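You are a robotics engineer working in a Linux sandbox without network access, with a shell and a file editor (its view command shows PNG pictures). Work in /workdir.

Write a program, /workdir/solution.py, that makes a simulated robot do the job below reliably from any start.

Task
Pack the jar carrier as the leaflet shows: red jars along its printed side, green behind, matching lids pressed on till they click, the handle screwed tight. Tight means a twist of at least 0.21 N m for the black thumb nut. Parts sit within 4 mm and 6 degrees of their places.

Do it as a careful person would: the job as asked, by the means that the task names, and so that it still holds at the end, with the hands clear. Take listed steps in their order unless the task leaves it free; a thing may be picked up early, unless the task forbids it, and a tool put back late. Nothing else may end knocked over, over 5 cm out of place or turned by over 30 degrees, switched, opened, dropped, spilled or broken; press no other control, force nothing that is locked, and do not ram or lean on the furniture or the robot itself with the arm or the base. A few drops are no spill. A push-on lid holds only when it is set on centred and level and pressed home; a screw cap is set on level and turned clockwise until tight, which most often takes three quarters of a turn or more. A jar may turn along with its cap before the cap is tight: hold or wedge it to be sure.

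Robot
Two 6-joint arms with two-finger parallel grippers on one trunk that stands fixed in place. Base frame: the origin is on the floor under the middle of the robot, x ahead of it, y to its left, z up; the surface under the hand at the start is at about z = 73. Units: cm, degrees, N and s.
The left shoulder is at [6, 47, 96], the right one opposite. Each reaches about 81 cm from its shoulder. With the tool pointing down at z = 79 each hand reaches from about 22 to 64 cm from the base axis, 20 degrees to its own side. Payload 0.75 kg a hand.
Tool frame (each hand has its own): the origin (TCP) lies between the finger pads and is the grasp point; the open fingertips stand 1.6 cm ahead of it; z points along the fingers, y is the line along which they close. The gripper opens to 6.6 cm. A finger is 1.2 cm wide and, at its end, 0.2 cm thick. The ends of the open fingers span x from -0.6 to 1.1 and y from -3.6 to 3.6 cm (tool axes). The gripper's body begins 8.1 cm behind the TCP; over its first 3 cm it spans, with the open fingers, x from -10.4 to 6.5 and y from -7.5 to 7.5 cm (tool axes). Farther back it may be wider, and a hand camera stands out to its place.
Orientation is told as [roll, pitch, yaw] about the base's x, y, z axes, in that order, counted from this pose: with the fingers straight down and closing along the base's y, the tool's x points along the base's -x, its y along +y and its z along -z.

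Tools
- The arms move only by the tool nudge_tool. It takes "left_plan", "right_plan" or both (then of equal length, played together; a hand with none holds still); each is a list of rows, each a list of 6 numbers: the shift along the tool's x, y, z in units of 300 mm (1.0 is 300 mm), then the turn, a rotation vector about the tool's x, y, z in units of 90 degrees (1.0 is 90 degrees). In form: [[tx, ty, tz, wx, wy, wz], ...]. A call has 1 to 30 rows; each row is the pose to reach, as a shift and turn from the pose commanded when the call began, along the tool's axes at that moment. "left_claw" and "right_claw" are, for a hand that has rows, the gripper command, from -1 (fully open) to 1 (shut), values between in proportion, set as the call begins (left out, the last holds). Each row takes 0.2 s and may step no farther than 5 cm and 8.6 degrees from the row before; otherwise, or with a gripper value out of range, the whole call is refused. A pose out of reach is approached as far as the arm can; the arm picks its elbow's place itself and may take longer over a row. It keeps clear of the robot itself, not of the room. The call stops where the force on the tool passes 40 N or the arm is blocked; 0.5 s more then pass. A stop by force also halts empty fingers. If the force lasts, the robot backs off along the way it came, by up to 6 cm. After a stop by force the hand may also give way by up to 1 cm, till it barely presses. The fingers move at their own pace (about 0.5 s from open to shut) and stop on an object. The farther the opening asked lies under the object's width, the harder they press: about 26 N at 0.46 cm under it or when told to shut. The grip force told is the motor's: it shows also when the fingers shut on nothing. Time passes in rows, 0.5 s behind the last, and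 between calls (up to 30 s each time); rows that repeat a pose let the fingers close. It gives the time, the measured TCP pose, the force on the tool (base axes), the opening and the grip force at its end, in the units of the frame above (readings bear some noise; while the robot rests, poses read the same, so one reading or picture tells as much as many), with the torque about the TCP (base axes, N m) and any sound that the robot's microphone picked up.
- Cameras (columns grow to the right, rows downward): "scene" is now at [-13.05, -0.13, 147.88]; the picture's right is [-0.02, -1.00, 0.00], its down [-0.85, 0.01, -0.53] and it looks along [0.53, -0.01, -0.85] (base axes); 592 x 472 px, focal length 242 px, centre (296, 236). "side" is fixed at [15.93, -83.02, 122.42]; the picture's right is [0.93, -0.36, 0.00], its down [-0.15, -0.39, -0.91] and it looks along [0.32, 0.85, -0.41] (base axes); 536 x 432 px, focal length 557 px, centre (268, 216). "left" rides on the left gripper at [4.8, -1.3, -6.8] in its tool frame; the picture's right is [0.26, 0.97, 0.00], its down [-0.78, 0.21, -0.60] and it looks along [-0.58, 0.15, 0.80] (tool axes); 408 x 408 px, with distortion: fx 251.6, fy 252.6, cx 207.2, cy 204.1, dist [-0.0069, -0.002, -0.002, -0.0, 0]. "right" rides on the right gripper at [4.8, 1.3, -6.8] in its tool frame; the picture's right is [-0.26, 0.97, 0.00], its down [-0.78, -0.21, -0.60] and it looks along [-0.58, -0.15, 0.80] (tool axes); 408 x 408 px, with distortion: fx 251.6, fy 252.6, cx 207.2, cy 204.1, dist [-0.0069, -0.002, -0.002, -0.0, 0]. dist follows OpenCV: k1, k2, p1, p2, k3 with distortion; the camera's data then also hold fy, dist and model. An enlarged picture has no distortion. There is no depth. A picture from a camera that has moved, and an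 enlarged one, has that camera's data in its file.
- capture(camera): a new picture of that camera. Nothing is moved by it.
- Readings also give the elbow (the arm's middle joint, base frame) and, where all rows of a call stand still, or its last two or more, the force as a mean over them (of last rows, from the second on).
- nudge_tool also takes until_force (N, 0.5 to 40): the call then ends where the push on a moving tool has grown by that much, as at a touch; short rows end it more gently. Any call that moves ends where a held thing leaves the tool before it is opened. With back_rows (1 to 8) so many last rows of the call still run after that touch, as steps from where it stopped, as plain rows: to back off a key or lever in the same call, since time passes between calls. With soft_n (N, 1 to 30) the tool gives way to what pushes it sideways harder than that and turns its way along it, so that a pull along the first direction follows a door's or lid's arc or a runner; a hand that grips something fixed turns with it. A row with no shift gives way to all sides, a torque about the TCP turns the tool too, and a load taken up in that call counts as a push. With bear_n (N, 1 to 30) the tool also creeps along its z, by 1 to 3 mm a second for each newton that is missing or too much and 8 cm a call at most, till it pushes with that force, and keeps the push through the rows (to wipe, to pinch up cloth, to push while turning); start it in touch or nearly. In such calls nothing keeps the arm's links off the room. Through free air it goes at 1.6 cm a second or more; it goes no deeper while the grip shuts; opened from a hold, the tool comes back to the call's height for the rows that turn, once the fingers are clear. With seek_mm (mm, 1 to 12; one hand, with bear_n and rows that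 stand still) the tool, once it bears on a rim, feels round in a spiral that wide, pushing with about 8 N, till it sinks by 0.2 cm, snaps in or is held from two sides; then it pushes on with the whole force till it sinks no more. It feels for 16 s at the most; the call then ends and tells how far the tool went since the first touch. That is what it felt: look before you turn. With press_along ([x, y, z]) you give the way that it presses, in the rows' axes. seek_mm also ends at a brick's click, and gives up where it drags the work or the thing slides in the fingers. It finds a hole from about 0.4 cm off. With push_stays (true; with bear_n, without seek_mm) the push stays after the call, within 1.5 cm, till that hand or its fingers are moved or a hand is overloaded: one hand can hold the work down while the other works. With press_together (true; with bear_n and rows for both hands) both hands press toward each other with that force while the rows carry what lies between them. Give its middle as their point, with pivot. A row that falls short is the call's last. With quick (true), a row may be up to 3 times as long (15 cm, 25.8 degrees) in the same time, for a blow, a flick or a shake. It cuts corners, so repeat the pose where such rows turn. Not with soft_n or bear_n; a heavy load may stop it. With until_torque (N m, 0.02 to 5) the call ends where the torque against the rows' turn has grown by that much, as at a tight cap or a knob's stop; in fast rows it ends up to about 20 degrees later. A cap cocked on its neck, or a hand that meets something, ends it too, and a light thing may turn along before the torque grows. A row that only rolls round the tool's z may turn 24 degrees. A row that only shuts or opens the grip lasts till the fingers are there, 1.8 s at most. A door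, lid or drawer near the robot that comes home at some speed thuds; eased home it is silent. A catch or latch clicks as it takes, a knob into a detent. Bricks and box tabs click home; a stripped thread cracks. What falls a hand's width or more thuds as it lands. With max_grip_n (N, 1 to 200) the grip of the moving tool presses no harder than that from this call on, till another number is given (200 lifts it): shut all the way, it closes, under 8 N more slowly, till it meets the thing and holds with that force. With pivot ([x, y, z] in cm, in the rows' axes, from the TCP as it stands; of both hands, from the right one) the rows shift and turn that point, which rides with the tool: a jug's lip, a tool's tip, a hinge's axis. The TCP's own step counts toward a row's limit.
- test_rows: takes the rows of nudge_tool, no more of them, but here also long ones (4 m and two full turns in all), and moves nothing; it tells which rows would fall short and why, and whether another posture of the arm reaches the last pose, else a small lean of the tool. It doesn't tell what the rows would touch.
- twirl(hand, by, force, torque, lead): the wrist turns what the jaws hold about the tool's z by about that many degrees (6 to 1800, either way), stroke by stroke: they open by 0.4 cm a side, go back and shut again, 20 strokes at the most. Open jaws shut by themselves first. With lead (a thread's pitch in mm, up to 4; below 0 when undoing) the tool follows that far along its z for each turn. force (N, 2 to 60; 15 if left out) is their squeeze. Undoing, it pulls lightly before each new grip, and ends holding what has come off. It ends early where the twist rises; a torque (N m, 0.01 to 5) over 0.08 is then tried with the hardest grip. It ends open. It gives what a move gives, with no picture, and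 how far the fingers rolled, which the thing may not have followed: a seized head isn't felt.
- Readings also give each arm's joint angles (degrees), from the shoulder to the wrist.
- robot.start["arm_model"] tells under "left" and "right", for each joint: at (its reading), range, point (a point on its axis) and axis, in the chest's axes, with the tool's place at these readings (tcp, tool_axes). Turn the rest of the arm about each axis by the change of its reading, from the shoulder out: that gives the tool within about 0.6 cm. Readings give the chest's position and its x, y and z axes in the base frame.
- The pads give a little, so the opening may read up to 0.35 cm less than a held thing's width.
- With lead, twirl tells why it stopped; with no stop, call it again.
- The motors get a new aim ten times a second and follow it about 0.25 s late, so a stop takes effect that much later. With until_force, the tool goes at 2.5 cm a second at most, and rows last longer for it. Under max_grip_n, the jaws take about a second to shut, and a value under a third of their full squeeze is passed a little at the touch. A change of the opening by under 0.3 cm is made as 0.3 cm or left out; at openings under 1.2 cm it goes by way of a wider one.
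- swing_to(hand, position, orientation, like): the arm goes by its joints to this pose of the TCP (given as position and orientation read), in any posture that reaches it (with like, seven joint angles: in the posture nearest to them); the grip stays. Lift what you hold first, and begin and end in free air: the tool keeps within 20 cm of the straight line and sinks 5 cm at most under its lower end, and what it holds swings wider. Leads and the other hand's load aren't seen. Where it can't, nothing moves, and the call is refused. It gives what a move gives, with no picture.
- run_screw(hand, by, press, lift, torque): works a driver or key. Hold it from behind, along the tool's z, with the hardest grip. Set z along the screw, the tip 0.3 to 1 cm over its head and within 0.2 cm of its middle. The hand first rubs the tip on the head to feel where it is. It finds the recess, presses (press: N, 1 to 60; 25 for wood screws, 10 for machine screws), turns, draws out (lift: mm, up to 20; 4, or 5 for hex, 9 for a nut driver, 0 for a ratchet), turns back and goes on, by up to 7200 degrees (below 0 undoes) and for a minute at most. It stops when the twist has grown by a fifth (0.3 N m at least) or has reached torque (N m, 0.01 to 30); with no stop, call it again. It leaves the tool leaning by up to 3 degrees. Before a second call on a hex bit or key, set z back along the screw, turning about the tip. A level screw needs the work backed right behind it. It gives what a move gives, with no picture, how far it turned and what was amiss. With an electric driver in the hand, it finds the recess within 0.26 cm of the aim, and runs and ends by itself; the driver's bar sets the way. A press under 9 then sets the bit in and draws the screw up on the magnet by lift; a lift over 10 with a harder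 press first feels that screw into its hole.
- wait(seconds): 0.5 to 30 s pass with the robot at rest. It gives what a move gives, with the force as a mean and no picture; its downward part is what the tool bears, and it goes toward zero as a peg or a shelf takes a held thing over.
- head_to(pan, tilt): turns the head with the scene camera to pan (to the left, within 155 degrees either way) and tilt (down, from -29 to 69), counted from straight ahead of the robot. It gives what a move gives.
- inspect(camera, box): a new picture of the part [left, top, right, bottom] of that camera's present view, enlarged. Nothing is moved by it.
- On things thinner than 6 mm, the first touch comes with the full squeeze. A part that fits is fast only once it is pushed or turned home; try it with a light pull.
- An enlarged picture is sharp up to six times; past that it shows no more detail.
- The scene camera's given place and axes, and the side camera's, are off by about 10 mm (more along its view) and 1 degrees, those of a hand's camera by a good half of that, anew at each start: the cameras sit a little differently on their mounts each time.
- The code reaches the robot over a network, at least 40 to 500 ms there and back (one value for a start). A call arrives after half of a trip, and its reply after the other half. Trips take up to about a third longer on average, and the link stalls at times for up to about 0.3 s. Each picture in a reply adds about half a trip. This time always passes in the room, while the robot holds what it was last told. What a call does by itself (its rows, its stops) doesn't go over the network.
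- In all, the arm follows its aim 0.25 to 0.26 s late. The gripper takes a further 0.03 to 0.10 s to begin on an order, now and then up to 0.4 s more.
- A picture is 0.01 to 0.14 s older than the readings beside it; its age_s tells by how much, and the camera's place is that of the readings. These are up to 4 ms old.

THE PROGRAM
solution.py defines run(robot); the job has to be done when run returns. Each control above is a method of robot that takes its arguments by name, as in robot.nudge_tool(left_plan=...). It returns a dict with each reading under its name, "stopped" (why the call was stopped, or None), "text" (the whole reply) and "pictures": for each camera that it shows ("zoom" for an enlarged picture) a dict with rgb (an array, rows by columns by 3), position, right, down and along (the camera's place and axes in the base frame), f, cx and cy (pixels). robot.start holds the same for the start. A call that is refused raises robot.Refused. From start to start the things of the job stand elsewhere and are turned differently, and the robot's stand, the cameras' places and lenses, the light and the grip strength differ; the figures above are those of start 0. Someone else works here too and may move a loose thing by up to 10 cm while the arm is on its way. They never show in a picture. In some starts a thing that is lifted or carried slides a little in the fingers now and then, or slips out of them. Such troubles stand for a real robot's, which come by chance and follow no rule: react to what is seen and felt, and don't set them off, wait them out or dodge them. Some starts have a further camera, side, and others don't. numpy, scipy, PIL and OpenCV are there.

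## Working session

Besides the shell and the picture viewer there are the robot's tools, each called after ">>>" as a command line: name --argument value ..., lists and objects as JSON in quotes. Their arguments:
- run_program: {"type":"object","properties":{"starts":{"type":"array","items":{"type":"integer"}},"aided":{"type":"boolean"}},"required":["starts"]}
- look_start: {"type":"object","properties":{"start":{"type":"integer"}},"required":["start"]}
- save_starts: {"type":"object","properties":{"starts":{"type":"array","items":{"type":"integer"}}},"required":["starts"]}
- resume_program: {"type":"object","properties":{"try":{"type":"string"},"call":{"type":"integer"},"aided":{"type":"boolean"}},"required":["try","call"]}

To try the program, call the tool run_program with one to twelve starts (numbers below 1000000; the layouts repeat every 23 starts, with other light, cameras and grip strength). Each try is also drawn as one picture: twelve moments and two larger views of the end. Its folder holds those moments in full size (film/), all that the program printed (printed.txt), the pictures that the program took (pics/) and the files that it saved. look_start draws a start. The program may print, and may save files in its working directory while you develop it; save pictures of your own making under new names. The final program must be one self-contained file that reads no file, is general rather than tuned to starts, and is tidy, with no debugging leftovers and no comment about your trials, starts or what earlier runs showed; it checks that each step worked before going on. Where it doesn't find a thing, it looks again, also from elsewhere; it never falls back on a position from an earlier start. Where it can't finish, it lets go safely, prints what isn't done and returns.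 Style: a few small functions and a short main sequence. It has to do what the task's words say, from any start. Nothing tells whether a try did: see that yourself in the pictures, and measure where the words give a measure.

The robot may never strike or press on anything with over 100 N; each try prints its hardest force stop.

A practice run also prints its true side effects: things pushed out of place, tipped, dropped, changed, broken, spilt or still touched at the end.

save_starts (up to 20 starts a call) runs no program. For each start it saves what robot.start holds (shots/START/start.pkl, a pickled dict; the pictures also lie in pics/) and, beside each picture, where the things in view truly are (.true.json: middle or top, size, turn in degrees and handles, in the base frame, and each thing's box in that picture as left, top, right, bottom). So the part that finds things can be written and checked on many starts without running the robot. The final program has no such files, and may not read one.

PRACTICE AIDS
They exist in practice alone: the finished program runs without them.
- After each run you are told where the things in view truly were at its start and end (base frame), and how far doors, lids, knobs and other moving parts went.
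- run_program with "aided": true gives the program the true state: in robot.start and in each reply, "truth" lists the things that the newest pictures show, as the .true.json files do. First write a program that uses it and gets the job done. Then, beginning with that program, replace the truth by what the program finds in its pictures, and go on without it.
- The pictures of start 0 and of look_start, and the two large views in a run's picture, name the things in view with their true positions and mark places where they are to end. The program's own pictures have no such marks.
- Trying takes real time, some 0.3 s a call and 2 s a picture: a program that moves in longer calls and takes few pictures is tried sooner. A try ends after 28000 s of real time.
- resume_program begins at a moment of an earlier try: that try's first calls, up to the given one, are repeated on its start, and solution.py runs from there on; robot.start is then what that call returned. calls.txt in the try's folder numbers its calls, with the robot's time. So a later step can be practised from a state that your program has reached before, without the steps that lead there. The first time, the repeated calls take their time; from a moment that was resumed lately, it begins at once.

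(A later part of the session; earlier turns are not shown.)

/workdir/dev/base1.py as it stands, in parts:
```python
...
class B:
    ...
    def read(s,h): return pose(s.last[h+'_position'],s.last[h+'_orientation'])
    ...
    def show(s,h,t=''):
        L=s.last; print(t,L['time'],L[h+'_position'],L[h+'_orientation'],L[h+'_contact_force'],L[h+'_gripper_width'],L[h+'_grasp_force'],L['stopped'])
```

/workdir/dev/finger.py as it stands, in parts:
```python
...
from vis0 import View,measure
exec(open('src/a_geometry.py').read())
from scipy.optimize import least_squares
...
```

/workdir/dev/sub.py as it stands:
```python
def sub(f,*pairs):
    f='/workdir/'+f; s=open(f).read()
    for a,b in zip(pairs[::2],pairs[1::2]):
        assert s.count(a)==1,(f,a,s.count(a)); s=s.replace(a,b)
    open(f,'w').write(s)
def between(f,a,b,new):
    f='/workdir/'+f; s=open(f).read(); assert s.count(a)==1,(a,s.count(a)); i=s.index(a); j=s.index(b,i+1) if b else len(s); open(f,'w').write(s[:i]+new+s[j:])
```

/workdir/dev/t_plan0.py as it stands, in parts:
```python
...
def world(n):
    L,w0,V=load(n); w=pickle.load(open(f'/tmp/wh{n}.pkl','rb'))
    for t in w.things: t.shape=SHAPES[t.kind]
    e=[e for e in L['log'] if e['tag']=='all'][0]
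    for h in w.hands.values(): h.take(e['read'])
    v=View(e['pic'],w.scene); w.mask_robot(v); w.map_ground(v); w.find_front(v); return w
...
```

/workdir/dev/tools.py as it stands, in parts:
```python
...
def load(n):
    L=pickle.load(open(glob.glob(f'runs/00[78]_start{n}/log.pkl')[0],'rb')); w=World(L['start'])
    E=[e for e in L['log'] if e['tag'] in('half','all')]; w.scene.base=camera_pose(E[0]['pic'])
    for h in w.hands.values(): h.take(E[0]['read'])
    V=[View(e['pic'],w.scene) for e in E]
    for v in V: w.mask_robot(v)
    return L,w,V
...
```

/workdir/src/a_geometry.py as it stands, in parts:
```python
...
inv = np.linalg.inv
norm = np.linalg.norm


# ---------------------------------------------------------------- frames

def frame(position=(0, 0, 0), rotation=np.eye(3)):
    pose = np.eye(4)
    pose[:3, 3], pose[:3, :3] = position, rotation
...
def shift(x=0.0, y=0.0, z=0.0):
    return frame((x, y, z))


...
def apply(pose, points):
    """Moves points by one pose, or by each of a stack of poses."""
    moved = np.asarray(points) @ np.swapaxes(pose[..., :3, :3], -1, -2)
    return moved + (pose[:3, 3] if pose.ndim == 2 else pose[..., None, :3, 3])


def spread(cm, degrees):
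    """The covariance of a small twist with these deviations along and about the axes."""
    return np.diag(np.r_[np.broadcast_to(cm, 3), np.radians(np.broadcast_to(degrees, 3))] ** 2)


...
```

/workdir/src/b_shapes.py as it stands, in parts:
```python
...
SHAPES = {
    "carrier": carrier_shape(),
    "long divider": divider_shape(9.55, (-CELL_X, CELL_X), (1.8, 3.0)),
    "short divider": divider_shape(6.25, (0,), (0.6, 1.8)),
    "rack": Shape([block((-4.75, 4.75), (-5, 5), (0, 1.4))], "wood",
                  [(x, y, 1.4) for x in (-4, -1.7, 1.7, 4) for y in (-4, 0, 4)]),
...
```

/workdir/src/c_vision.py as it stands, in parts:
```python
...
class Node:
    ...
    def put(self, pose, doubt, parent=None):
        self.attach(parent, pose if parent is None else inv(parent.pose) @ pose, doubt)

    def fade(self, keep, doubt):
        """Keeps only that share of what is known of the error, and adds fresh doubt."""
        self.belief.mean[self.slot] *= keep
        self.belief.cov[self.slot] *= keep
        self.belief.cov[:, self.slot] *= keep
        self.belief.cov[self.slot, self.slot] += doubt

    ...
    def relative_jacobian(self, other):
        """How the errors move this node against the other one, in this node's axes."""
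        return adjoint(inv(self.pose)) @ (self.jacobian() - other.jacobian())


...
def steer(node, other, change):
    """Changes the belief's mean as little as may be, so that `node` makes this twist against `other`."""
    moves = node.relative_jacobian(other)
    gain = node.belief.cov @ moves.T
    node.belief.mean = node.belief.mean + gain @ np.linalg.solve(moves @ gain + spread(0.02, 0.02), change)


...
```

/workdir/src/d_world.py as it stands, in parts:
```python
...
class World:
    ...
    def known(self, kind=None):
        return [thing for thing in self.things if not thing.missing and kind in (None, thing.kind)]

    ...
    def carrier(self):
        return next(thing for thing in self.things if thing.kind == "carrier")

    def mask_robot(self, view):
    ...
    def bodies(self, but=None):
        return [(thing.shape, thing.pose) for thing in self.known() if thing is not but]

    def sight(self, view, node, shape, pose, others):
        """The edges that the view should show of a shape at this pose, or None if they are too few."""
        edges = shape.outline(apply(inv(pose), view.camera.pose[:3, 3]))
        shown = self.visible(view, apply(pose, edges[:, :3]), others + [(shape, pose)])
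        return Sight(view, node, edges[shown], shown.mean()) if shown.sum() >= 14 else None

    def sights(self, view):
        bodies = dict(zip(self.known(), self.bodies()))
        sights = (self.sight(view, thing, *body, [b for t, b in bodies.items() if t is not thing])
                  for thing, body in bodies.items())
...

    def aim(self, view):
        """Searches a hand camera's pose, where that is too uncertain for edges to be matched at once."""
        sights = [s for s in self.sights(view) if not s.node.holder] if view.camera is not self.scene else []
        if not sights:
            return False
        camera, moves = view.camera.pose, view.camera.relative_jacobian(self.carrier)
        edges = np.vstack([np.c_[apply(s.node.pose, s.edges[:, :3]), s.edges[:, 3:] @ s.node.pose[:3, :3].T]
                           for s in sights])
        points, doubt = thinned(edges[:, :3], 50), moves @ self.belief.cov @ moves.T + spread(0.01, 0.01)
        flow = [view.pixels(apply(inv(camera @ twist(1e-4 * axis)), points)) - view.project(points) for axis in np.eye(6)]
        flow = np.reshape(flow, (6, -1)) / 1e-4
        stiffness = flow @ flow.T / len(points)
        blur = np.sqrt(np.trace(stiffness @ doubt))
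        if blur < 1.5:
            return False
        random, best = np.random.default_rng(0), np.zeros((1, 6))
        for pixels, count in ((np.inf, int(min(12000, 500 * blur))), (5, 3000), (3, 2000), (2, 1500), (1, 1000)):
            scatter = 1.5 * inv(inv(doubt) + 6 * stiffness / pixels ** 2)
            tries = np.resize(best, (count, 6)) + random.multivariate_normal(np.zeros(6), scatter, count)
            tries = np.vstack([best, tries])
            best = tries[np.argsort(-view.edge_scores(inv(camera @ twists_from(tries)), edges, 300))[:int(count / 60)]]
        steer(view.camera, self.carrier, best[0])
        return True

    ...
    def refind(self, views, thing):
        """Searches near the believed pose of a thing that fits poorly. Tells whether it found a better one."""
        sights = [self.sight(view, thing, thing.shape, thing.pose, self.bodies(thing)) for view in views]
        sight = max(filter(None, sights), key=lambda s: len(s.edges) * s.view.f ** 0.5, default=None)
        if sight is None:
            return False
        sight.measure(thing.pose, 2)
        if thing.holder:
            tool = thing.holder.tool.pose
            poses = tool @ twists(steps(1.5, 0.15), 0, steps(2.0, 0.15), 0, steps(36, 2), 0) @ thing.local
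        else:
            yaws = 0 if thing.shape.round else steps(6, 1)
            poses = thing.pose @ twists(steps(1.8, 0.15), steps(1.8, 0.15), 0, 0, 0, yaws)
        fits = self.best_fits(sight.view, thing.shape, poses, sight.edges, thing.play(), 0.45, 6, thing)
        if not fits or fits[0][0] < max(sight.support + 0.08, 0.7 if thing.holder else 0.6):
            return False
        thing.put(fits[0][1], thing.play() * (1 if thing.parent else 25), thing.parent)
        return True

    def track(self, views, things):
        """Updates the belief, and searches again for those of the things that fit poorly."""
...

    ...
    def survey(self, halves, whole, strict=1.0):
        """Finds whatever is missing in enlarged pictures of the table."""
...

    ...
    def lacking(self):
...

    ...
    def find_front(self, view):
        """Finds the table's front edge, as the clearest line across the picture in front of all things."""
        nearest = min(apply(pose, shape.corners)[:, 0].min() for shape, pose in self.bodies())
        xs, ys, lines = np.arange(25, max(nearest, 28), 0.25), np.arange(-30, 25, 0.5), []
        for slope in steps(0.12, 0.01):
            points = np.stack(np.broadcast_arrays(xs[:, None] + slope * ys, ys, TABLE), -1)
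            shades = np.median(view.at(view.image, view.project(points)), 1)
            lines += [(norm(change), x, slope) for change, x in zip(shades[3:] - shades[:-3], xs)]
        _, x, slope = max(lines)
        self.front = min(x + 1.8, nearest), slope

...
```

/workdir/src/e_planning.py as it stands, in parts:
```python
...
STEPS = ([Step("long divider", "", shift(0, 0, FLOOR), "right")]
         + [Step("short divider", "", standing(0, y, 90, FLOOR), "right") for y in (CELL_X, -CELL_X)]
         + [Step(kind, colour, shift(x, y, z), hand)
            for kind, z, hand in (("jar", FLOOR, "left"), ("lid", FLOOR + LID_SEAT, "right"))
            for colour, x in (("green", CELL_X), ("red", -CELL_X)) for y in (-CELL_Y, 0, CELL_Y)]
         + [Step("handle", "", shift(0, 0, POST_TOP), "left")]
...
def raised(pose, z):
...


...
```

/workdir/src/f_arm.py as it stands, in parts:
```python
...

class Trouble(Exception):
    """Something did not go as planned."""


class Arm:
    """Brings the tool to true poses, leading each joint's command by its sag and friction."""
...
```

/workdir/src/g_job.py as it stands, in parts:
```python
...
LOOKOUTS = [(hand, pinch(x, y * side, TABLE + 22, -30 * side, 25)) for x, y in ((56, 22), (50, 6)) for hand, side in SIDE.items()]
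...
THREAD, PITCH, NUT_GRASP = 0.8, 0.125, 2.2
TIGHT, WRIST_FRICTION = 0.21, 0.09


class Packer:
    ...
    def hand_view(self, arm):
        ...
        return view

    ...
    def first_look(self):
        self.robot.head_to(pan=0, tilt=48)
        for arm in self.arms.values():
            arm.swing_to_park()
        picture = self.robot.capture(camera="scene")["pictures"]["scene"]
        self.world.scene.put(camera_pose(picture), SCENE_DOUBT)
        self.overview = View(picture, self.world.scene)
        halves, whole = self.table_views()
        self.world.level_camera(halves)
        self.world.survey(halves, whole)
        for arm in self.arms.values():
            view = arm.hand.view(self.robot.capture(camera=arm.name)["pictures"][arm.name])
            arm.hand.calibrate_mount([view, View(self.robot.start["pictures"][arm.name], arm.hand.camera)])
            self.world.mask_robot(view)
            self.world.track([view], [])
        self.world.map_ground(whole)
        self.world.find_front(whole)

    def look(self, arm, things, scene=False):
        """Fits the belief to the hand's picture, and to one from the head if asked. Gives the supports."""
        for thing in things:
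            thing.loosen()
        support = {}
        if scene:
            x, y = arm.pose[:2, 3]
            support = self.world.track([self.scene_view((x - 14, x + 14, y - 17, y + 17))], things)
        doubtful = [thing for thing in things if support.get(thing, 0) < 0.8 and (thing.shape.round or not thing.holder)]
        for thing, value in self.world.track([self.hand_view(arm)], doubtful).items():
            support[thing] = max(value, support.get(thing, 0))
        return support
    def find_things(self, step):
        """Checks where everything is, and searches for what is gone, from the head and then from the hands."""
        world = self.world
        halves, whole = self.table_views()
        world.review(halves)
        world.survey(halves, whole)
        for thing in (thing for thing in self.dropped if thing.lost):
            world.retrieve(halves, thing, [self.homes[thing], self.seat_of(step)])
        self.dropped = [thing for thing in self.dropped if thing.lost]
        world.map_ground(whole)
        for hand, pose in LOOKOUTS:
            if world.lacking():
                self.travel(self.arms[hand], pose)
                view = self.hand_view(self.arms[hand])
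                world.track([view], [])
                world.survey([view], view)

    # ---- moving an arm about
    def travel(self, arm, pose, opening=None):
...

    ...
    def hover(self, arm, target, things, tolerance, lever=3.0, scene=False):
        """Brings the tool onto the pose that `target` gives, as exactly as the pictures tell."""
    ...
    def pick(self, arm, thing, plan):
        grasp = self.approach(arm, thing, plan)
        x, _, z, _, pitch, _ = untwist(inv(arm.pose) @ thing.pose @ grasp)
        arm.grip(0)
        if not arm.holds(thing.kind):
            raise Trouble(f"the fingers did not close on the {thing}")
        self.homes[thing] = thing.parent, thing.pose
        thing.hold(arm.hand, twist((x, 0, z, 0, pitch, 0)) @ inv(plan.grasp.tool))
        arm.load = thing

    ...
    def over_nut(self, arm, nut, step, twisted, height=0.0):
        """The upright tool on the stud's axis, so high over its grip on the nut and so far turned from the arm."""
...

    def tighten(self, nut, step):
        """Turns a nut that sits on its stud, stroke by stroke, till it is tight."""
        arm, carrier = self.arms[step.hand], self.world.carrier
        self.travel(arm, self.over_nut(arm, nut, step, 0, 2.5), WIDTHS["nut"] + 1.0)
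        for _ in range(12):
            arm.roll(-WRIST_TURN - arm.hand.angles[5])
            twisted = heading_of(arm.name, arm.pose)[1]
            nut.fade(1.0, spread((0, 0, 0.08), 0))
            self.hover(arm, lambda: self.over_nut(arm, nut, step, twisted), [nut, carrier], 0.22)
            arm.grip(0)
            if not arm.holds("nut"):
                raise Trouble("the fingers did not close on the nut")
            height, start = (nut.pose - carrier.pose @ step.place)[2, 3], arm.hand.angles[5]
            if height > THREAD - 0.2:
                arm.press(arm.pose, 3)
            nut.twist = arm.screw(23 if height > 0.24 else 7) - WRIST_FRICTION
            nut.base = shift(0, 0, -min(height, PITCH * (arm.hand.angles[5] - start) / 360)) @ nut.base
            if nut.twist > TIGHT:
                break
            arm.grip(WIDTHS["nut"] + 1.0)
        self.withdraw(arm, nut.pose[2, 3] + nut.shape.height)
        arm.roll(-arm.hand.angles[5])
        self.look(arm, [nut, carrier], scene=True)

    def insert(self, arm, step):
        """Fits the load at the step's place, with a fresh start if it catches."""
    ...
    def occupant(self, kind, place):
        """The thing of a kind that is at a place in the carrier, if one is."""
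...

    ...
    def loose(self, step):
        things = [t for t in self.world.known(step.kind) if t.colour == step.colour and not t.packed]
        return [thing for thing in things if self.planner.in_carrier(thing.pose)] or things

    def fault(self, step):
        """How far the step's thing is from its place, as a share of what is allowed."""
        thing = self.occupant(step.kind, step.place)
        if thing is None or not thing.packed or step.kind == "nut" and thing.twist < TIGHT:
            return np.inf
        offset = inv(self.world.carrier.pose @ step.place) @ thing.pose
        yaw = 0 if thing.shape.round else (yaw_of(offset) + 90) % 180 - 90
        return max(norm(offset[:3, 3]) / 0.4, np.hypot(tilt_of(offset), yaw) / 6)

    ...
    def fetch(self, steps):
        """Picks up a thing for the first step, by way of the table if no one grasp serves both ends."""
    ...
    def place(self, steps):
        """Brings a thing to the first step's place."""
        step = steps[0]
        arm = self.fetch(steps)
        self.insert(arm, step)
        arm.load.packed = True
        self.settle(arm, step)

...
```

```bash
cd /workdir && python3 - <<'E'
exec(open('dev/sub.py').read())
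sub('src/f_arm.py','''class Trouble(Exception):
    """Something did not go as planned."""


''','')
sub('src/a_geometry.py','''norm = np.linalg.norm

''','''norm = np.linalg.norm


class Trouble(Exception):
    """Something did not go as planned."""

''')
sub('src/d_world.py','''        return next(thing for thing in self.things if thing.kind == "carrier")
''','''        if not self.known("carrier"):
            raise Trouble("the carrier is not to be seen")
        return self.known("carrier")[0]
''',
'''        camera, moves = view.camera.pose, view.camera.relative_jacobian(self.carrier)
''','''        anchor = (self.known("carrier") or [sights[0].node])[0]
        camera, moves = view.camera.pose, view.camera.relative_jacobian(anchor)
''',
"steer(view.camera, self.carrier, best[0])","steer(view.camera, anchor, best[0])",
'''        if sight is None:
            return False
        sight.measure''','''        if sight is None or thing.kind == "jar" and any(lid.parent is thing for lid in self.known("lid")):
            return False
        sight.measure''',
"for shape, pose in self.bodies())\n        xs","for shape, pose in self.bodies() + [(SHAPES[\"nut\"], shift(40))])\n        xs" if False else "for shape, pose in self.bodies())\n        xs")
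sub('src/d_world.py','''        nearest = min(apply(pose, shape.corners)[:, 0].min() for shape, pose in self.bodies())
''','''        nearest = min((apply(pose, shape.corners)[:, 0].min() for shape, pose in self.bodies()), default=40)
''')
sub('src/g_job.py','''        self.world.find_front(whole)

''','''        self.world.find_front(whole)
        self.search()

    def search(self):
        """Looks with the hands' cameras for whatever the head's does not show."""
        for hand, pose in LOOKOUTS:
            if self.world.lacking():
                self.travel(self.arms[hand], pose)
                view = self.hand_view(self.arms[hand])
                self.world.track([view], [])
                self.world.survey([view], view)

''',
'''        for hand, pose in LOOKOUTS:
            if world.lacking():
                self.travel(self.arms[hand], pose)
                view = self.hand_view(self.arms[hand])
                world.track([view], [])
                world.survey([view], view)
''','''        self.search()
''',
'''            nut.fade(1.0, spread((0, 0, 0.08), 0))
            self.hover(arm, lambda: self.over_nut(arm, nut, step, twisted), [nut, carrier], 0.22)
''','''            nut.put(raised(carrier.pose @ step.place, nut.pose[2, 3]), ON_STUD, carrier)
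            self.hover(arm, lambda: self.over_nut(arm, nut, step, twisted), [carrier], 0.22)
''',
'''TIGHT, WRIST_FRICTION = 0.21, 0.09
''','''TIGHT, WRIST_FRICTION = 0.21, 0.09
ON_STUD = spread((0.04, 0.04, 0.08), (0.3, 0.3, 0))
''',
'''        things = [t for t in self.world.known(step.kind) if t.colour == step.colour and not t.packed]
''','''        placed = [self.occupant(other.kind, other.place) for other in STEPS if other.kind == step.kind]
        things = [t for t in self.world.known(step.kind) if t.colour == step.colour and not (t.packed and t in placed)]
''',
'''        self.homes[thing] = thing.parent, thing.pose
''','''        self.homes[thing] = thing.parent, thing.pose
''',
'''        arm = self.fetch(steps)
        self.insert(arm, step)
''','''        arm = self.fetch(steps)
        arm.load.packed = False
        self.insert(arm, step)
''',
'''        thing = self.occupant(step.kind, step.place)
        if thing is None or not thing.packed or step''','''        thing = self.world.known("carrier") and self.occupant(step.kind, step.place)
        if not thing or not thing.packed or step''')
E
dev/build.sh - 0 99; time python3 dev/smoke.py 9 100 200 300; tail -3 /tmp/smoke/log.txt | cut -c1-200; grep -c "" /tmp/smoke/log.txt; grep SURVEY /tmp/smoke/log.txt
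```

```text
2107 solution.py
Looking again: the held thing left the tool
Looking again: the held thing left the tool
Looking again: the held thing left the tool
The carrier is packed.
calls 472 sim 466.0 real 40
 472  466.0 CLEAR_HANDS
 472  466.0 PRINT The carrier is packed.
 472  466.0 PRINT calls 472 sim 466.0 real 40
1079
   7    3.0 SURVEY lacking []
real	0m40.636s
user	0m50.282s
sys	0m0.571s
```

>>> run_program --starts '[2,7,3,4,5,6,8,11,12,13,14,15]' --aided true

```text
start 2: the program ran to its end; ended at 1095 s after 638 calls; force stops 0; side effects: none; picture: runs/020_start2/film.png
truly, at the start (base frame, cm): jar carrier middle [55.3, -0.1, 80.5], turned -96.0 degrees; long divider middle [43.5, -28.8, 75.4], turned -92.0 degrees; short divider middle [36.5, -28.6, 75.4], turned -92.0 degrees; short divider middle [40.0, -28.7, 75.4], turned -92.0 degrees; smooth paste jar middle [36.3, 8.9, 76.4], turned -93.0 degrees; smooth paste jar middle [47.5, 17.3, 76.4], turned -96.0 degrees; smooth paste jar middle [63.5, 17.0, 76.4], turned -101.0 degrees; crunchy paste jar middle [37.5, 19.5, 76.4], turned -106.0 degrees; crunchy paste jar middle [52.8, 25.8, 76.4], turned -104.0 degrees; crunchy paste jar middle [60.6, 25.5, 76.4], turned -80.0 degrees; carrier handle middle [53.0, 31.5, 73.8], turned 0.0 degrees; red jar lid middle [48.8, -18.2, 73.7], turned -92.0 degrees; red jar lid middle [53.0, -26.2, 73.7], turned -98.0 degrees; red jar lid middle [53.8, -34.6, 73.7], turned -65.0 degrees; green jar lid middle [60.8, -17.9, 73.7], turned -132.0 degrees; green jar lid middle [63.0, -27.1, 73.7], turned -96.0 degrees
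truly, at the end (base frame, cm): jar carrier middle [41.0, -1.0, 80.5], turned -94.0 degrees; long divider middle [41.0, -1.0, 75.6], turned -94.0 degrees; short divider middle [41.2, 2.2, 75.6], turned 176.0 degrees; short divider middle [40.7, -4.3, 75.6], turned 176.0 degrees; smooth paste jar middle [37.8, -0.8, 77.2], turned -97.0 degrees; smooth paste jar middle [37.4, -7.5, 77.2], turned -99.0 degrees; smooth paste jar middle [38.3, 5.8, 77.2], turned -29.0 degrees; crunchy paste jar middle [43.8, -7.8, 77.2], turned -155.0 degrees; crunchy paste jar middle [44.8, 5.4, 77.2], turned -108.0 degrees; crunchy paste jar middle [44.4, -1.2, 77.2], turned -144.0 degrees; carrier handle middle [41.1, -1.0, 85.6], turned -94.0 degrees; red jar lid middle [38.3, 5.8, 80.3], turned -126.0 degrees; red jar lid middle [37.4, -7.5, 80.3], turned -177.0 degrees; red jar lid middle [37.8, -0.8, 80.3], turned -55.0 degrees; green jar lid middle [44.4, -1.2, 80.3], turned -135.0 degrees; green jar lid middle [43.8, -7.8, 80.3], turned -70.0 degrees
The carrier is packed.
calls 638 sim 1094.2 real 2140

start 7: the program ran to its end; ended at 1306 s after 694 calls; force stops 0; side effects: none; picture: runs/020_start7/film.png
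truly, at the start (base frame, cm): jar carrier middle [57.1, -2.3, 80.5], turned -88.0 degrees; long divider middle [45.4, -25.5, 75.4], turned -64.0 degrees; short divider middle [39.1, -28.7, 75.4], turned -64.0 degrees; short divider middle [42.2, -27.1, 75.4], turned -64.0 degrees; smooth paste jar middle [41.1, 16.0, 76.4], turned 0.0 degrees; smooth paste jar middle [51.7, 15.1, 76.4], turned -59.0 degrees; smooth paste jar middle [60.2, 14.6, 76.4], turned 16.0 degrees; crunchy paste jar middle [37.0, 23.1, 76.4], turned -78.0 degrees; crunchy paste jar middle [47.9, 25.6, 76.4], turned -75.0 degrees; crunchy paste jar middle [57.5, 25.3, 76.4], turned -118.0 degrees; carrier handle middle [53.0, 31.5, 73.8], turned 0.0 degrees; red jar lid middle [54.0, -18.3, 73.7], turned -90.0 degrees; red jar lid middle [54.0, -26.6, 73.7], turned -90.0 degrees; red jar lid middle [54.2, -36.6, 73.7], turned -88.0 degrees; green jar lid middle [62.5, -18.3, 73.7], turned -90.0 degrees; green jar lid middle [69.7, -28.7, 73.7], turned -98.0 degrees
truly, at the end (base frame, cm): jar carrier middle [41.4, -1.7, 80.5], turned -91.0 degrees; long divider middle [41.4, -1.7, 75.6], turned -91.0 degrees; short divider middle [41.5, 1.6, 75.6], turned 178.0 degrees; short divider middle [41.3, -5.1, 75.6], turned 178.0 degrees; smooth paste jar middle [38.2, -1.7, 77.2], turned -1.0 degrees; smooth paste jar middle [38.1, -8.3, 77.2], turned -61.0 degrees; smooth paste jar middle [38.1, 5.2, 77.2], turned 107.0 degrees; crunchy paste jar middle [44.6, -8.3, 77.2], turned -91.0 degrees; crunchy paste jar middle [44.9, 4.9, 77.2], turned -75.0 degrees; crunchy paste jar middle [44.8, -1.7, 77.2], turned -149.0 degrees; carrier handle middle [41.5, -1.8, 85.6], turned -91.0 degrees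; red jar lid middle [38.2, -1.7, 80.3], turned -46.0 degrees; red jar lid middle [38.1, -8.3, 80.3], turned -167.0 degrees; red jar lid middle [38.1, 5.2, 80.3], turned 16.0 degrees; green jar lid middle [44.8, -1.7, 80.3], turned -61.0 degrees; green jar lid middle [44.9, 4.9, 80.3], turned -40.0 degrees
The carrier is packed.
calls 694 sim 1304.3 real 2483

start 3: the program ran to its end; ended at 1275 s after 787 calls; force stops 0; side effects: none; picture: runs/020_start3/film.png
truly, at the start (base frame, cm): jar carrier middle [56.4, -6.3, 80.5], turned -93.0 degrees; long divider middle [43.7, -33.0, 75.4], turned -85.0 degrees; short divider middle [36.8, -33.6, 75.4], turned -85.0 degrees; short divider middle [40.3, -33.3, 75.4], turned -85.0 degrees; smooth paste jar middle [40.4, 11.9, 76.4], turned -96.0 degrees; smooth paste jar middle [41.1, 2.2, 76.4], turned 90.0 degrees; smooth paste jar middle [50.0, 10.5, 76.4], turned -105.0 degrees; crunchy paste jar middle [45.9, 19.4, 76.4], turned -95.0 degrees; crunchy paste jar middle [59.2, 11.0, 76.4], turned -58.0 degrees; crunchy paste jar middle [70.5, 19.0, 76.4], turned -98.0 degrees; carrier handle middle [48.0, 25.2, 73.8], turned 0.0 degrees; red jar lid middle [55.1, -22.9, 73.7], turned -76.0 degrees; red jar lid middle [50.7, -31.6, 73.7], turned -93.0 degrees; red jar lid middle [53.5, -39.1, 73.7], turned -88.0 degrees; green jar lid middle [62.5, -23.3, 73.7], turned -90.0 degrees; green jar lid middle [58.1, -31.2, 73.7], turned -97.0 degrees
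truly, at the end (base frame, cm): jar carrier middle [39.6, -1.9, 80.5], turned -96.0 degrees; long divider middle [39.6, -1.9, 75.6], turned -96.0 degrees; short divider middle [39.9, 1.3, 75.6], turned 174.0 degrees; short divider middle [39.2, -5.3, 75.6], turned 174.0 degrees; smooth paste jar middle [36.8, 5.0, 77.2], turned -27.0 degrees; smooth paste jar middle [36.5, -1.5, 77.2], turned 68.0 degrees; smooth paste jar middle [35.7, -8.2, 77.2], turned -80.0 degrees; crunchy paste jar middle [42.9, -2.2, 77.2], turned -71.0 degrees; crunchy paste jar middle [42.2, -8.9, 77.2], turned -90.0 degrees; crunchy paste jar middle [43.5, 4.3, 77.2], turned -97.0 degrees; carrier handle middle [39.7, -1.9, 85.6], turned -96.0 degrees; red jar lid middle [35.7, -8.2, 80.3], turned -142.0 degrees; red jar lid middle [36.5, -1.5, 80.3], turned -110.0 degrees; red jar lid middle [36.8, 5.0, 80.3], turned -4.0 degrees; green jar lid middle [43.5, 4.3, 80.3], turned -6.0 degrees; green jar lid middle [42.2, -8.9, 80.3], turned -44.0 degrees
Looking again: there is no room for the nut
Looking again: the green jar is not where it was
Looking again: stopped in row 5 (left hand): the held thing left the tool; the commanded p
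Looking again: stopped in row 6 (left hand): the held thing left the tool; the commanded p
The carrier is packed.
calls 787 sim 1274.4 real 2461

start 4: the program ran to its end; ended at 1274 s after 662 calls; force stops 0; side effects: none; picture: runs/020_start4/film.png
truly, at the start (base frame, cm): jar carrier middle [49.9, -0.6, 80.5], turned -84.0 degrees; long divider middle [44.1, -27.9, 75.4], turned -72.0 degrees; short divider middle [37.4, -30.1, 75.4], turned -72.0 degrees; short divider middle [40.7, -29.0, 75.4], turned -72.0 degrees; smooth paste jar middle [36.1, 10.0, 76.4], turned -98.0 degrees; smooth paste jar middle [63.5, 4.5, 76.4], turned -114.0 degrees; smooth paste jar middle [60.7, 17.0, 76.4], turned 175.0 degrees; crunchy paste jar middle [44.8, 20.0, 76.4], turned -86.0 degrees; crunchy paste jar middle [53.0, 23.1, 76.4], turned 61.0 degrees; crunchy paste jar middle [67.4, 25.9, 76.4], turned -80.0 degrees; carrier handle middle [50.6, 31.7, 73.8], turned 0.0 degrees; red jar lid middle [53.6, -18.2, 73.7], turned -64.0 degrees; red jar lid middle [55.6, -27.7, 73.7], turned -86.0 degrees; red jar lid middle [53.4, -35.9, 73.7], turned -94.0 degrees; green jar lid middle [64.2, -13.9, 73.7], turned -94.0 degrees; green jar lid middle [63.7, -27.5, 73.7], turned 110.0 degrees
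truly, at the end (base frame, cm): jar carrier middle [41.3, -1.4, 80.5], turned -87.0 degrees; long divider middle [41.3, -1.5, 75.6], turned -87.0 degrees; short divider middle [41.2, 1.8, 75.6], turned -177.0 degrees; short divider middle [41.4, -4.8, 75.6], turned -177.0 degrees; smooth paste jar middle [38.2, -1.6, 77.2], turned -126.0 degrees; smooth paste jar middle [37.9, 5.0, 77.2], turned -96.0 degrees; smooth paste jar middle [38.6, -8.4, 77.2], turned 162.0 degrees; crunchy paste jar middle [44.9, -8.0, 77.2], turned -117.0 degrees; crunchy paste jar middle [44.8, -1.3, 77.2], turned 18.0 degrees; crunchy paste jar middle [44.4, 5.5, 77.2], turned -106.0 degrees; carrier handle middle [41.3, -1.4, 85.6], turned -87.0 degrees; red jar lid middle [38.2, -1.6, 80.3], turned -1.0 degrees; red jar lid middle [38.6, -8.4, 80.3], turned -128.0 degrees; red jar lid middle [37.9, 5.0, 80.3], turned 15.0 degrees; green jar lid middle [44.8, -1.3, 80.3], turned -32.0 degrees; green jar lid middle [44.9, -8.0, 80.3], turned 143.0 degrees
Looking again: the red jar is not where it was
The carrier is packed.
calls 662 sim 1272.2 real 2433

start 5: the program ran to its end; ended at 800 s after 456 calls; force stops 0; side effects: none; picture: runs/020_start5/film.png
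truly, at the start (base frame, cm): jar carrier middle [59.0, 9.0, 80.5], turned -90.0 degrees; long divider middle [48.2, -18.2, 75.4], turned -88.0 degrees; short divider middle [41.2, -18.5, 75.4], turned -88.0 degrees; short divider middle [44.7, -18.4, 75.4], turned -88.0 degrees; smooth paste jar middle [45.3, 25.4, 76.4], turned 27.0 degrees; smooth paste jar middle [54.7, 26.5, 76.4], turned -105.0 degrees; smooth paste jar middle [65.2, 26.9, 76.4], turned -89.0 degrees; crunchy paste jar middle [47.0, 33.8, 76.4], turned -104.0 degrees; crunchy paste jar middle [55.1, 35.6, 76.4], turned 96.0 degrees; crunchy paste jar middle [74.8, 31.3, 76.4], turned 113.0 degrees; carrier handle middle [58.0, 41.5, 73.8], turned 0.0 degrees; red jar lid middle [56.7, -7.3, 73.7], turned -87.0 degrees; red jar lid middle [55.1, -16.1, 73.7], turned 148.0 degrees; red jar lid middle [58.5, -26.1, 73.7], turned -104.0 degrees; green jar lid middle [66.2, -10.3, 73.7], turned -112.0 degrees; green jar lid middle [65.6, -18.3, 73.7], turned -1.0 degrees
truly, at the end (base frame, cm): jar carrier middle [44.8, 2.2, 80.5], turned -87.0 degrees; long divider middle [44.7, 2.1, 75.6], turned -87.0 degrees; short divider middle [44.5, 5.5, 75.6], turned -177.0 degrees; short divider middle [44.9, -1.2, 75.6], turned -175.0 degrees; smooth paste jar middle [41.9, -4.4, 77.2], turned 15.0 degrees; smooth paste jar middle [41.7, 2.1, 77.2], turned -118.0 degrees; smooth paste jar middle [41.2, 8.6, 77.2], turned -42.0 degrees; crunchy paste jar middle [48.4, -4.1, 77.2], turned -162.0 degrees; crunchy paste jar middle [48.1, 2.4, 77.2], turned 38.0 degrees; crunchy paste jar middle [47.8, 9.0, 77.2], turned 116.0 degrees; carrier handle middle [58.0, 41.5, 73.8], turned 0.0 degrees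; red jar lid middle [61.3, -10.3, 73.7], turned -143.0 degrees; red jar lid middle [55.1, -16.1, 73.7], turned 148.0 degrees; red jar lid middle [58.5, -26.1, 73.7], turned -104.0 degrees; green jar lid middle [66.5, -10.3, 73.7], turned -114.0 degrees; green jar lid middle [48.4, -4.1, 80.3], turned 8.0 degrees
Looking again: the red lid is not where it was
Looking again: the nut did not stay where it was put
Looking again: the red jar is off its place
Looking again: the fingers did not close on the green lid
Looking again: the fingers did not close on the green lid
Looking again: the fingers did not close on the green lid
Looking again: the fingers did not close on the green lid
Looking again: the fingers did not close on the green lid
Looking again: the fingers did not close on the green lid
Giving up: the green lid could not be packed
Not done: green lid, green lid, red lid, red lid, red lid, handle, nut, nut
calls 456 sim 799.5 real 1478

start 6: the program ran to its end; ended at 872 s after 473 calls; force stops 1, the hardest at 40 N; side effects: none; picture: runs/020_start6/film.png
truly, at the start (base frame, cm): jar carrier middle [53.5, -1.7, 80.5], turned -97.0 degrees; long divider middle [47.1, -30.3, 75.4], turned -78.0 degrees; short divider middle [40.3, -31.7, 75.4], turned -78.0 degrees; short divider middle [43.7, -31.0, 75.4], turned -78.0 degrees; smooth paste jar middle [38.5, 10.8, 76.4], turned -59.0 degrees; smooth paste jar middle [49.1, 17.4, 76.4], turned -87.0 degrees; smooth paste jar middle [60.5, 15.3, 76.4], turned -71.0 degrees; crunchy paste jar middle [38.5, 21.7, 76.4], turned -99.0 degrees; crunchy paste jar middle [49.0, 24.6, 76.4], turned -83.0 degrees; crunchy paste jar middle [59.8, 25.6, 76.4], turned -98.0 degrees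; carrier handle middle [53.0, 31.5, 73.8], turned 0.0 degrees; red jar lid middle [54.6, -19.5, 73.7], turned -96.0 degrees; red jar lid middle [54.0, -26.6, 73.7], turned -90.0 degrees; red jar lid middle [54.9, -35.4, 73.7], turned -90.0 degrees; green jar lid middle [62.5, -18.3, 73.7], turned -90.0 degrees; green jar lid middle [71.5, -27.7, 73.7], turned -86.0 degrees
truly, at the end (base frame, cm): jar carrier middle [40.1, 1.8, 80.5], turned -87.0 degrees; long divider middle [40.0, 1.7, 75.6], turned -87.0 degrees; short divider middle [40.3, -1.6, 75.6], turned 4.0 degrees; short divider middle [39.9, 5.1, 75.6], turned 3.0 degrees; smooth paste jar middle [36.7, 1.7, 77.2], turned -55.0 degrees; smooth paste jar middle [36.4, 8.1, 77.2], turned 38.0 degrees; smooth paste jar middle [37.2, -5.0, 77.2], turned -81.0 degrees; crunchy paste jar middle [43.8, -5.2, 77.2], turned -127.0 degrees; crunchy paste jar middle [42.8, 1.7, 77.2], turned -101.0 degrees; crunchy paste jar middle [43.2, 8.4, 77.2], turned -126.0 degrees; carrier handle middle [53.0, 31.5, 73.8], turned 0.0 degrees; red jar lid middle [54.6, -19.5, 73.7], turned -96.0 degrees; red jar lid middle [54.0, -26.6, 73.7], turned -90.0 degrees; red jar lid middle [54.9, -35.4, 73.7], turned -90.0 degrees; green jar lid middle [43.8, -5.2, 80.3], turned 62.0 degrees; green jar lid middle [42.8, 1.7, 80.3], turned -15.0 degrees
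Looking again: the green lid is not where it was
Trying again: the green lid has shifted
Trying again: the green lid has shifted
Looking again: the green lid has shifted
Looking again: the green lid has shifted
Looking again: stopped in row 7 (right hand): the force on the tool passed its limit at 40
Trying again: the green lid has shifted
Trying again: the green lid has shifted
Looking again: the green lid has shifted
Looking again: the fingers did not close on the nut
Trying again: the green lid has shifted
Trying again: the green lid has shifted
Looking again: the green lid has shifted
Giving up: the green lid could not be packed
Not done: long divider, short divider, short divider, green jar, green lid, green lid, red
calls 473 sim 871.9 real 1782

start 8: the program ran to its end; ended at 480 s after 268 calls; force stops 0; side effects: none; picture: runs/020_start8/film.png
truly, at the start (base frame, cm): jar carrier middle [52.9, -5.2, 80.5], turned -92.0 degrees; long divider middle [46.9, -35.2, 75.4], turned -98.0 degrees; short divider middle [40.0, -34.3, 75.4], turned -98.0 degrees; short divider middle [43.4, -34.8, 75.4], turned -98.0 degrees; smooth paste jar middle [42.1, 12.6, 76.4], turned -85.0 degrees; smooth paste jar middle [53.5, 12.5, 76.4], turned -10.0 degrees; smooth paste jar middle [61.5, 11.1, 76.4], turned -101.0 degrees; crunchy paste jar middle [39.0, 20.6, 76.4], turned -79.0 degrees; crunchy paste jar middle [52.9, 20.2, 76.4], turned -83.0 degrees; crunchy paste jar middle [72.2, 15.9, 76.4], turned -59.0 degrees; carrier handle middle [58.4, 26.4, 73.8], turned 2.0 degrees; red jar lid middle [52.3, -21.5, 73.7], turned -86.0 degrees; red jar lid middle [54.7, -30.3, 73.7], turned -84.0 degrees; red jar lid middle [55.4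, -40.3, 73.7], turned -105.0 degrees; green jar lid middle [62.3, -21.7, 73.7], turned -91.0 degrees; green jar lid middle [63.6, -31.7, 73.7], turned -82.0 degrees
truly, at the end (base frame, cm): jar carrier middle [41.3, -2.3, 80.5], turned -94.0 degrees; long divider middle [41.4, -2.2, 75.6], turned -94.0 degrees; short divider middle [41.5, 1.1, 75.6], turned 177.0 degrees; short divider middle [44.5, -35.0, 74.8], turned -99.0 degrees; smooth paste jar middle [42.1, 15.2, 76.4], turned -100.0 degrees; smooth paste jar middle [53.5, 12.5, 76.4], turned -10.0 degrees; smooth paste jar middle [61.5, 11.1, 76.4], turned -101.0 degrees; crunchy paste jar middle [39.0, 20.6, 76.4], turned -79.0 degrees; crunchy paste jar middle [52.9, 20.2, 76.4], turned -83.0 degrees; crunchy paste jar middle [72.2, 15.9, 76.4], turned -59.0 degrees; carrier handle middle [58.4, 26.4, 73.8], turned 2.0 degrees; red jar lid middle [52.3, -21.5, 73.7], turned -86.0 degrees; red jar lid middle [54.7, -30.3, 73.7], turned -84.0 degrees; red jar lid middle [55.4, -40.3, 73.7], turned -105.0 degrees; green jar lid middle [62.3, -21.7, 73.7], turned -91.0 degrees; green jar lid middle [63.6, -31.7, 73.7], turned -82.0 degrees
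Looking again: the nut is not where it was
Trying again: the short divider did not go home
Trying again: the short divider did not go home
Looking again: the short divider can't be put down as it is held
Looking again: no loose short divider is to be seen
Looking again: no loose short divider is to be seen
Looking again: no loose short divider is to be seen
Looking again: no loose short divider is to be seen
Looking again: no loose short divider is to be seen
Giving up: the short divider could not be packed
Not done: short divider, green jar, green jar, green jar, red jar, red jar, red jar, green
calls 268 sim 479.9 real 987

start 11: the program ran to its end; ended at 1313 s after 698 calls; force stops 0; side effects: none; picture: runs/020_start11/film.png
truly, at the start (base frame, cm): jar carrier middle [57.0, 7.7, 80.5], turned -93.0 degrees; long divider middle [43.6, -14.9, 75.4], turned -90.0 degrees; short divider middle [36.6, -14.9, 75.4], turned -90.0 degrees; short divider middle [40.1, -14.9, 75.4], turned -90.0 degrees; smooth paste jar middle [39.7, 17.8, 76.4], turned -79.0 degrees; smooth paste jar middle [53.0, 26.8, 76.4], turned -89.0 degrees; smooth paste jar middle [61.2, 25.3, 76.4], turned -91.0 degrees; crunchy paste jar middle [45.9, 29.8, 76.4], turned -102.0 degrees; crunchy paste jar middle [54.3, 33.7, 76.4], turned -88.0 degrees; crunchy paste jar middle [71.0, 34.7, 76.4], turned -167.0 degrees; carrier handle middle [52.1, 41.0, 73.8], turned 3.0 degrees; red jar lid middle [44.3, 0.2, 73.7], turned -112.0 degrees; red jar lid middle [50.3, -12.3, 73.7], turned -89.0 degrees; red jar lid middle [54.1, -26.2, 73.7], turned 173.0 degrees; green jar lid middle [61.5, -9.7, 73.7], turned -92.0 degrees; green jar lid middle [62.9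, -17.1, 73.7], turned -95.0 degrees
truly, at the end (base frame, cm): jar carrier middle [40.4, 3.7, 80.5], turned -93.0 degrees; long divider middle [40.4, 3.7, 75.6], turned -93.0 degrees; short divider middle [40.6, 7.0, 75.6], turned -3.0 degrees; short divider middle [40.2, 0.4, 75.6], turned 177.0 degrees; smooth paste jar middle [37.3, 3.9, 77.2], turned -97.0 degrees; smooth paste jar middle [36.8, -2.7, 77.2], turned -93.0 degrees; smooth paste jar middle [37.7, 10.6, 77.2], turned -62.0 degrees; crunchy paste jar middle [43.5, -3.2, 77.2], turned -149.0 degrees; crunchy paste jar middle [43.8, 3.4, 77.2], turned -105.0 degrees; crunchy paste jar middle [44.5, 10.2, 77.2], turned -97.0 degrees; carrier handle middle [40.4, 3.8, 85.6], turned -93.0 degrees; red jar lid middle [36.8, -2.7, 80.3], turned -175.0 degrees; red jar lid middle [37.3, 3.9, 80.3], turned -106.0 degrees; red jar lid middle [37.7, 10.6, 80.3], turned -58.0 degrees; green jar lid middle [44.5, 10.2, 80.3], turned -63.0 degrees; green jar lid middle [43.8, 3.4, 80.3], turned -82.0 degrees
Looking again: the red jar is not where it was
Looking again: the green lid is off its place
Not done: green lid
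calls 698 sim 1312.1 real 2459

start 12: the program ran to its end; ended at 1376 s after 686 calls; force stops 0; side effects: none; picture: runs/020_start12/film.png
truly, at the start (base frame, cm): jar carrier middle [51.9, 2.9, 80.5], turned -88.0 degrees; long divider middle [44.0, -22.9, 75.4], turned -107.0 degrees; short divider middle [37.3, -20.9, 75.4], turned -107.0 degrees; short divider middle [40.7, -21.9, 75.4], turned -107.0 degrees; smooth paste jar middle [45.3, 21.0, 76.4], turned -85.0 degrees; smooth paste jar middle [53.1, 19.8, 76.4], turned -80.0 degrees; smooth paste jar middle [61.0, 21.4, 76.4], turned -82.0 degrees; crunchy paste jar middle [38.7, 29.1, 76.4], turned -95.0 degrees; crunchy paste jar middle [49.6, 30.4, 76.4], turned -78.0 degrees; crunchy paste jar middle [68.1, 30.7, 76.4], turned -86.0 degrees; carrier handle middle [54.8, 36.4, 73.8], turned -1.0 degrees; red jar lid middle [55.2, -13.8, 73.7], turned -86.0 degrees; red jar lid middle [51.5, -21.8, 73.7], turned -97.0 degrees; red jar lid middle [53.6, -30.7, 73.7], turned 137.0 degrees; green jar lid middle [64.0, -13.2, 73.7], turned -83.0 degrees; green jar lid middle [64.4, -21.2, 73.7], turned -83.0 degrees
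truly, at the end (base frame, cm): jar carrier middle [41.0, -0.2, 80.5], turned -89.0 degrees; long divider middle [41.0, -0.2, 75.6], turned -89.0 degrees; short divider middle [41.0, 3.0, 75.6], turned -179.0 degrees; short divider middle [41.1, -3.6, 75.6], turned -179.0 degrees; smooth paste jar middle [37.9, -6.9, 77.2], turned -97.0 degrees; smooth paste jar middle [37.7, -0.3, 77.2], turned -89.0 degrees; smooth paste jar middle [37.7, 6.5, 77.2], turned 25.0 degrees; crunchy paste jar middle [44.3, 0.0, 77.2], turned -136.0 degrees; crunchy paste jar middle [44.3, 6.5, 77.2], turned -91.0 degrees; crunchy paste jar middle [44.6, -6.8, 77.2], turned -155.0 degrees; carrier handle middle [41.0, -0.2, 85.6], turned -89.0 degrees; red jar lid middle [37.7, -0.3, 80.3], turned -39.0 degrees; red jar lid middle [37.9, -6.9, 80.3], turned -170.0 degrees; red jar lid middle [37.7, 6.5, 80.3], turned -131.0 degrees; green jar lid middle [44.3, 0.0, 80.3], turned -67.0 degrees; green jar lid middle [44.6, -6.8, 80.3], turned -52.0 degrees
Looking again: the green jar is off its place
Looking again: the fingers did not close on the green lid
The carrier is packed.
calls 686 sim 1374.1 real 2436

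start 13: the program ran to its end; ended at 1269 s after 745 calls; force stops 0; side effects: none; picture: runs/020_start13/film.png
truly, at the start (base frame, cm): jar carrier middle [52.1, 10.4, 80.5], turned -91.0 degrees; long divider middle [44.0, -13.9, 75.4], turned -69.0 degrees; short divider middle [37.5, -16.3, 75.4], turned -69.0 degrees; short divider middle [40.7, -15.1, 75.4], turned -69.0 degrees; smooth paste jar middle [38.7, 20.5, 76.4], turned -67.0 degrees; smooth paste jar middle [49.4, 27.1, 76.4], turned -82.0 degrees; smooth paste jar middle [64.2, 21.8, 76.4], turned -99.0 degrees; crunchy paste jar middle [38.2, 35.3, 76.4], turned -91.0 degrees; crunchy paste jar middle [51.0, 34.7, 76.4], turned -104.0 degrees; crunchy paste jar middle [68.1, 35.6, 76.4], turned -72.0 degrees; carrier handle middle [53.0, 41.5, 73.8], turned 0.0 degrees; red jar lid middle [55.4, -8.3, 73.7], turned -83.0 degrees; red jar lid middle [52.4, -16.7, 73.7], turned -85.0 degrees; red jar lid middle [52.8, -25.4, 73.7], turned -69.0 degrees; green jar lid middle [63.2, -8.1, 73.7], turned -100.0 degrees; green jar lid middle [60.5, -15.8, 73.7], turned -91.0 degrees
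truly, at the end (base frame, cm): jar carrier middle [39.8, 4.8, 80.5], turned -84.0 degrees; long divider middle [39.8, 4.7, 75.6], turned -84.0 degrees; short divider middle [39.5, 8.0, 75.6], turned -175.0 degrees; short divider middle [40.2, 1.5, 75.6], turned -174.0 degrees; smooth paste jar middle [37.2, -2.1, 77.2], turned -46.0 degrees; smooth paste jar middle [36.7, 4.3, 77.2], turned -91.0 degrees; smooth paste jar middle [35.8, 11.0, 77.2], turned -61.0 degrees; crunchy paste jar middle [43.9, -1.4, 77.2], turned -158.0 degrees; crunchy paste jar middle [43.4, 5.1, 77.2], turned 157.0 degrees; crunchy paste jar middle [42.6, 11.7, 77.2], turned 10.0 degrees; carrier handle middle [39.9, 4.6, 85.6], turned -84.0 degrees; red jar lid middle [35.8, 11.0, 80.3], turned -106.0 degrees; red jar lid middle [37.2, -2.1, 80.3], turned -138.0 degrees; red jar lid middle [36.7, 4.3, 80.3], turned 43.0 degrees; green jar lid middle [43.4, 5.1, 80.3], turned -19.0 degrees; green jar lid middle [43.9, -1.4, 80.3], turned -84.0 degrees
Looking again: the fingers did not close on the green lid
Looking again: the green lid did not stay where it was put
Not done: red jar
calls 745 sim 1268.0 real 2528

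start 14: the program ran to its end; ended at 649 s after 375 calls; force stops 1, the hardest at 40 N; side effects: none; picture: runs/020_start14/film.png
truly, at the start (base frame, cm): jar carrier middle [57.5, -1.4, 80.5], turned -95.0 degrees; long divider middle [47.9, -25.2, 75.4], turned -94.0 degrees; short divider middle [40.9, -24.7, 75.4], turned -94.0 degrees; short divider middle [44.4, -24.9, 75.4], turned -94.0 degrees; smooth paste jar middle [42.7, 14.8, 76.4], turned -70.0 degrees; smooth paste jar middle [53.9, 17.3, 76.4], turned -93.0 degrees; smooth paste jar middle [64.2, 17.3, 76.4], turned -89.0 degrees; crunchy paste jar middle [36.3, 23.2, 76.4], turned -99.0 degrees; crunchy paste jar middle [45.8, 22.6, 76.4], turned -99.0 degrees; crunchy paste jar middle [60.8, 24.6, 76.4], turned -90.0 degrees; carrier handle middle [54.0, 30.4, 73.8], turned -2.0 degrees; red jar lid middle [55.0, -18.9, 73.7], turned -91.0 degrees; red jar lid middle [54.8, -26.6, 73.7], turned -92.0 degrees; red jar lid middle [55.2, -36.6, 73.7], turned -92.0 degrees; green jar lid middle [62.3, -18.3, 73.7], turned -92.0 degrees; green jar lid middle [62.0, -27.0, 73.7], turned -92.0 degrees
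truly, at the end (base frame, cm): jar carrier middle [41.4, -1.5, 80.5], turned -91.0 degrees; long divider middle [41.4, -1.5, 75.6], turned -91.0 degrees; short divider middle [41.5, 1.8, 75.6], turned 179.0 degrees; short divider middle [41.3, -4.7, 75.6], turned 179.0 degrees; smooth paste jar middle [38.1, -8.1, 77.2], turned -56.0 degrees; smooth paste jar middle [59.6, 9.6, 75.5], turned 167.0 degrees; smooth paste jar middle [38.1, -1.4, 77.2], turned -78.0 degrees; crunchy paste jar middle [44.4, -8.3, 77.2], turned -131.0 degrees; crunchy paste jar middle [45.0, 5.2, 77.2], turned -70.0 degrees; crunchy paste jar middle [44.8, -1.3, 77.2], turned -137.0 degrees; carrier handle middle [54.0, 30.4, 73.8], turned -2.0 degrees; red jar lid middle [55.0, -18.9, 73.7], turned -91.0 degrees; red jar lid middle [54.8, -26.6, 73.7], turned -92.0 degrees; red jar lid middle [55.2, -36.6, 73.7], turned -92.0 degrees; green jar lid middle [62.3, -18.3, 73.7], turned -92.0 degrees; green jar lid middle [62.0, -27.0, 73.7], turned -92.0 degrees
Looking again: the green jar is off its place
Looking again: the green jar is off its place
Looking again: stopped in row 7 (left hand): the held thing left the tool; the commanded p
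Looking again: the red jar can't be brought to its place
Looking again: stopped in row 14 (right hand): the force on the tool passed its limit at 4
Looking again: no loose red jar is to be seen
Looking again: no loose red jar is to be seen
Looking again: no loose red jar is to be seen
Looking again: no loose red jar is to be seen
Giving up: the red jar could not be packed
Not done: red jar, green lid, green lid, green lid, red lid, red lid, red lid, handle, nut
calls 375 sim 648.9 real 1658

start 15: the program ran to its end; ended at 115 s after 58 calls; force stops 0; side effects: none; picture: runs/020_start15/film.png
truly, at the start (base frame, cm): jar carrier middle [56.7, 7.8, 80.5], turned -89.0 degrees; long divider middle [43.8, -7.5, 75.4], turned -72.0 degrees; short divider middle [37.1, -9.7, 75.4], turned -72.0 degrees; short divider middle [40.5, -8.6, 75.4], turned -72.0 degrees; smooth paste jar middle [44.3, 25.1, 76.4], turned -115.0 degrees; smooth paste jar middle [54.8, 24.7, 76.4], turned -91.0 degrees; smooth paste jar middle [62.9, 25.2, 76.4], turned -85.0 degrees; crunchy paste jar middle [41.3, 33.7, 76.4], turned -74.0 degrees; crunchy paste jar middle [52.0, 34.1, 76.4], turned -111.0 degrees; crunchy paste jar middle [61.3, 35.8, 76.4], turned -78.0 degrees; carrier handle middle [55.6, 42.0, 73.8], turned 1.0 degrees; red jar lid middle [52.5, -9.7, 73.7], turned -87.0 degrees; red jar lid middle [52.5, -17.4, 73.7], turned -101.0 degrees; red jar lid middle [55.0, -25.9, 73.7], turned -70.0 degrees; green jar lid middle [61.5, -8.4, 73.7], turned -99.0 degrees; green jar lid middle [61.1, -16.2, 73.7], turned -85.0 degrees
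truly, at the end (base frame, cm): jar carrier middle [56.7, 7.8, 80.5], turned -89.0 degrees; long divider middle [43.8, -7.5, 75.4], turned -72.0 degrees; short divider middle [37.1, -9.7, 75.4], turned -72.0 degrees; short divider middle [40.5, -8.6, 75.4], turned -72.0 degrees; smooth paste jar middle [36.4, 3.0, 76.4], turned -146.0 degrees; smooth paste jar middle [70.0, 36.2, 76.4], turned -45.0 degrees; smooth paste jar middle [62.9, 25.2, 76.4], turned -85.0 degrees; crunchy paste jar middle [41.3, 33.7, 76.4], turned -74.0 degrees; crunchy paste jar middle [52.0, 34.1, 76.4], turned -111.0 degrees; crunchy paste jar middle [61.3, 35.8, 76.4], turned -78.0 degrees; carrier handle middle [55.6, 42.0, 73.8], turned 1.0 degrees; red jar lid middle [52.5, -9.7, 73.7], turned -87.0 degrees; red jar lid middle [52.5, -17.4, 73.7], turned -101.0 degrees; red jar lid middle [55.0, -25.9, 73.7], turned -70.0 degrees; green jar lid middle [61.5, -8.4, 73.7], turned -99.0 degrees; green jar lid middle [61.1, -16.2, 73.7], turned -85.0 degrees
Looking again: there is no room for the nut
Looking again: there is no room for the nut
Looking again: there is no room for the nut
Looking again: there is no room for the nut
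Looking again: there is no room for the nut
Looking again: there is no room for the nut
Giving up: the long divider could not be packed
Not done: long divider, short divider, short divider, green jar, green jar, green jar, red
calls 58 sim 80.2 real 302
```

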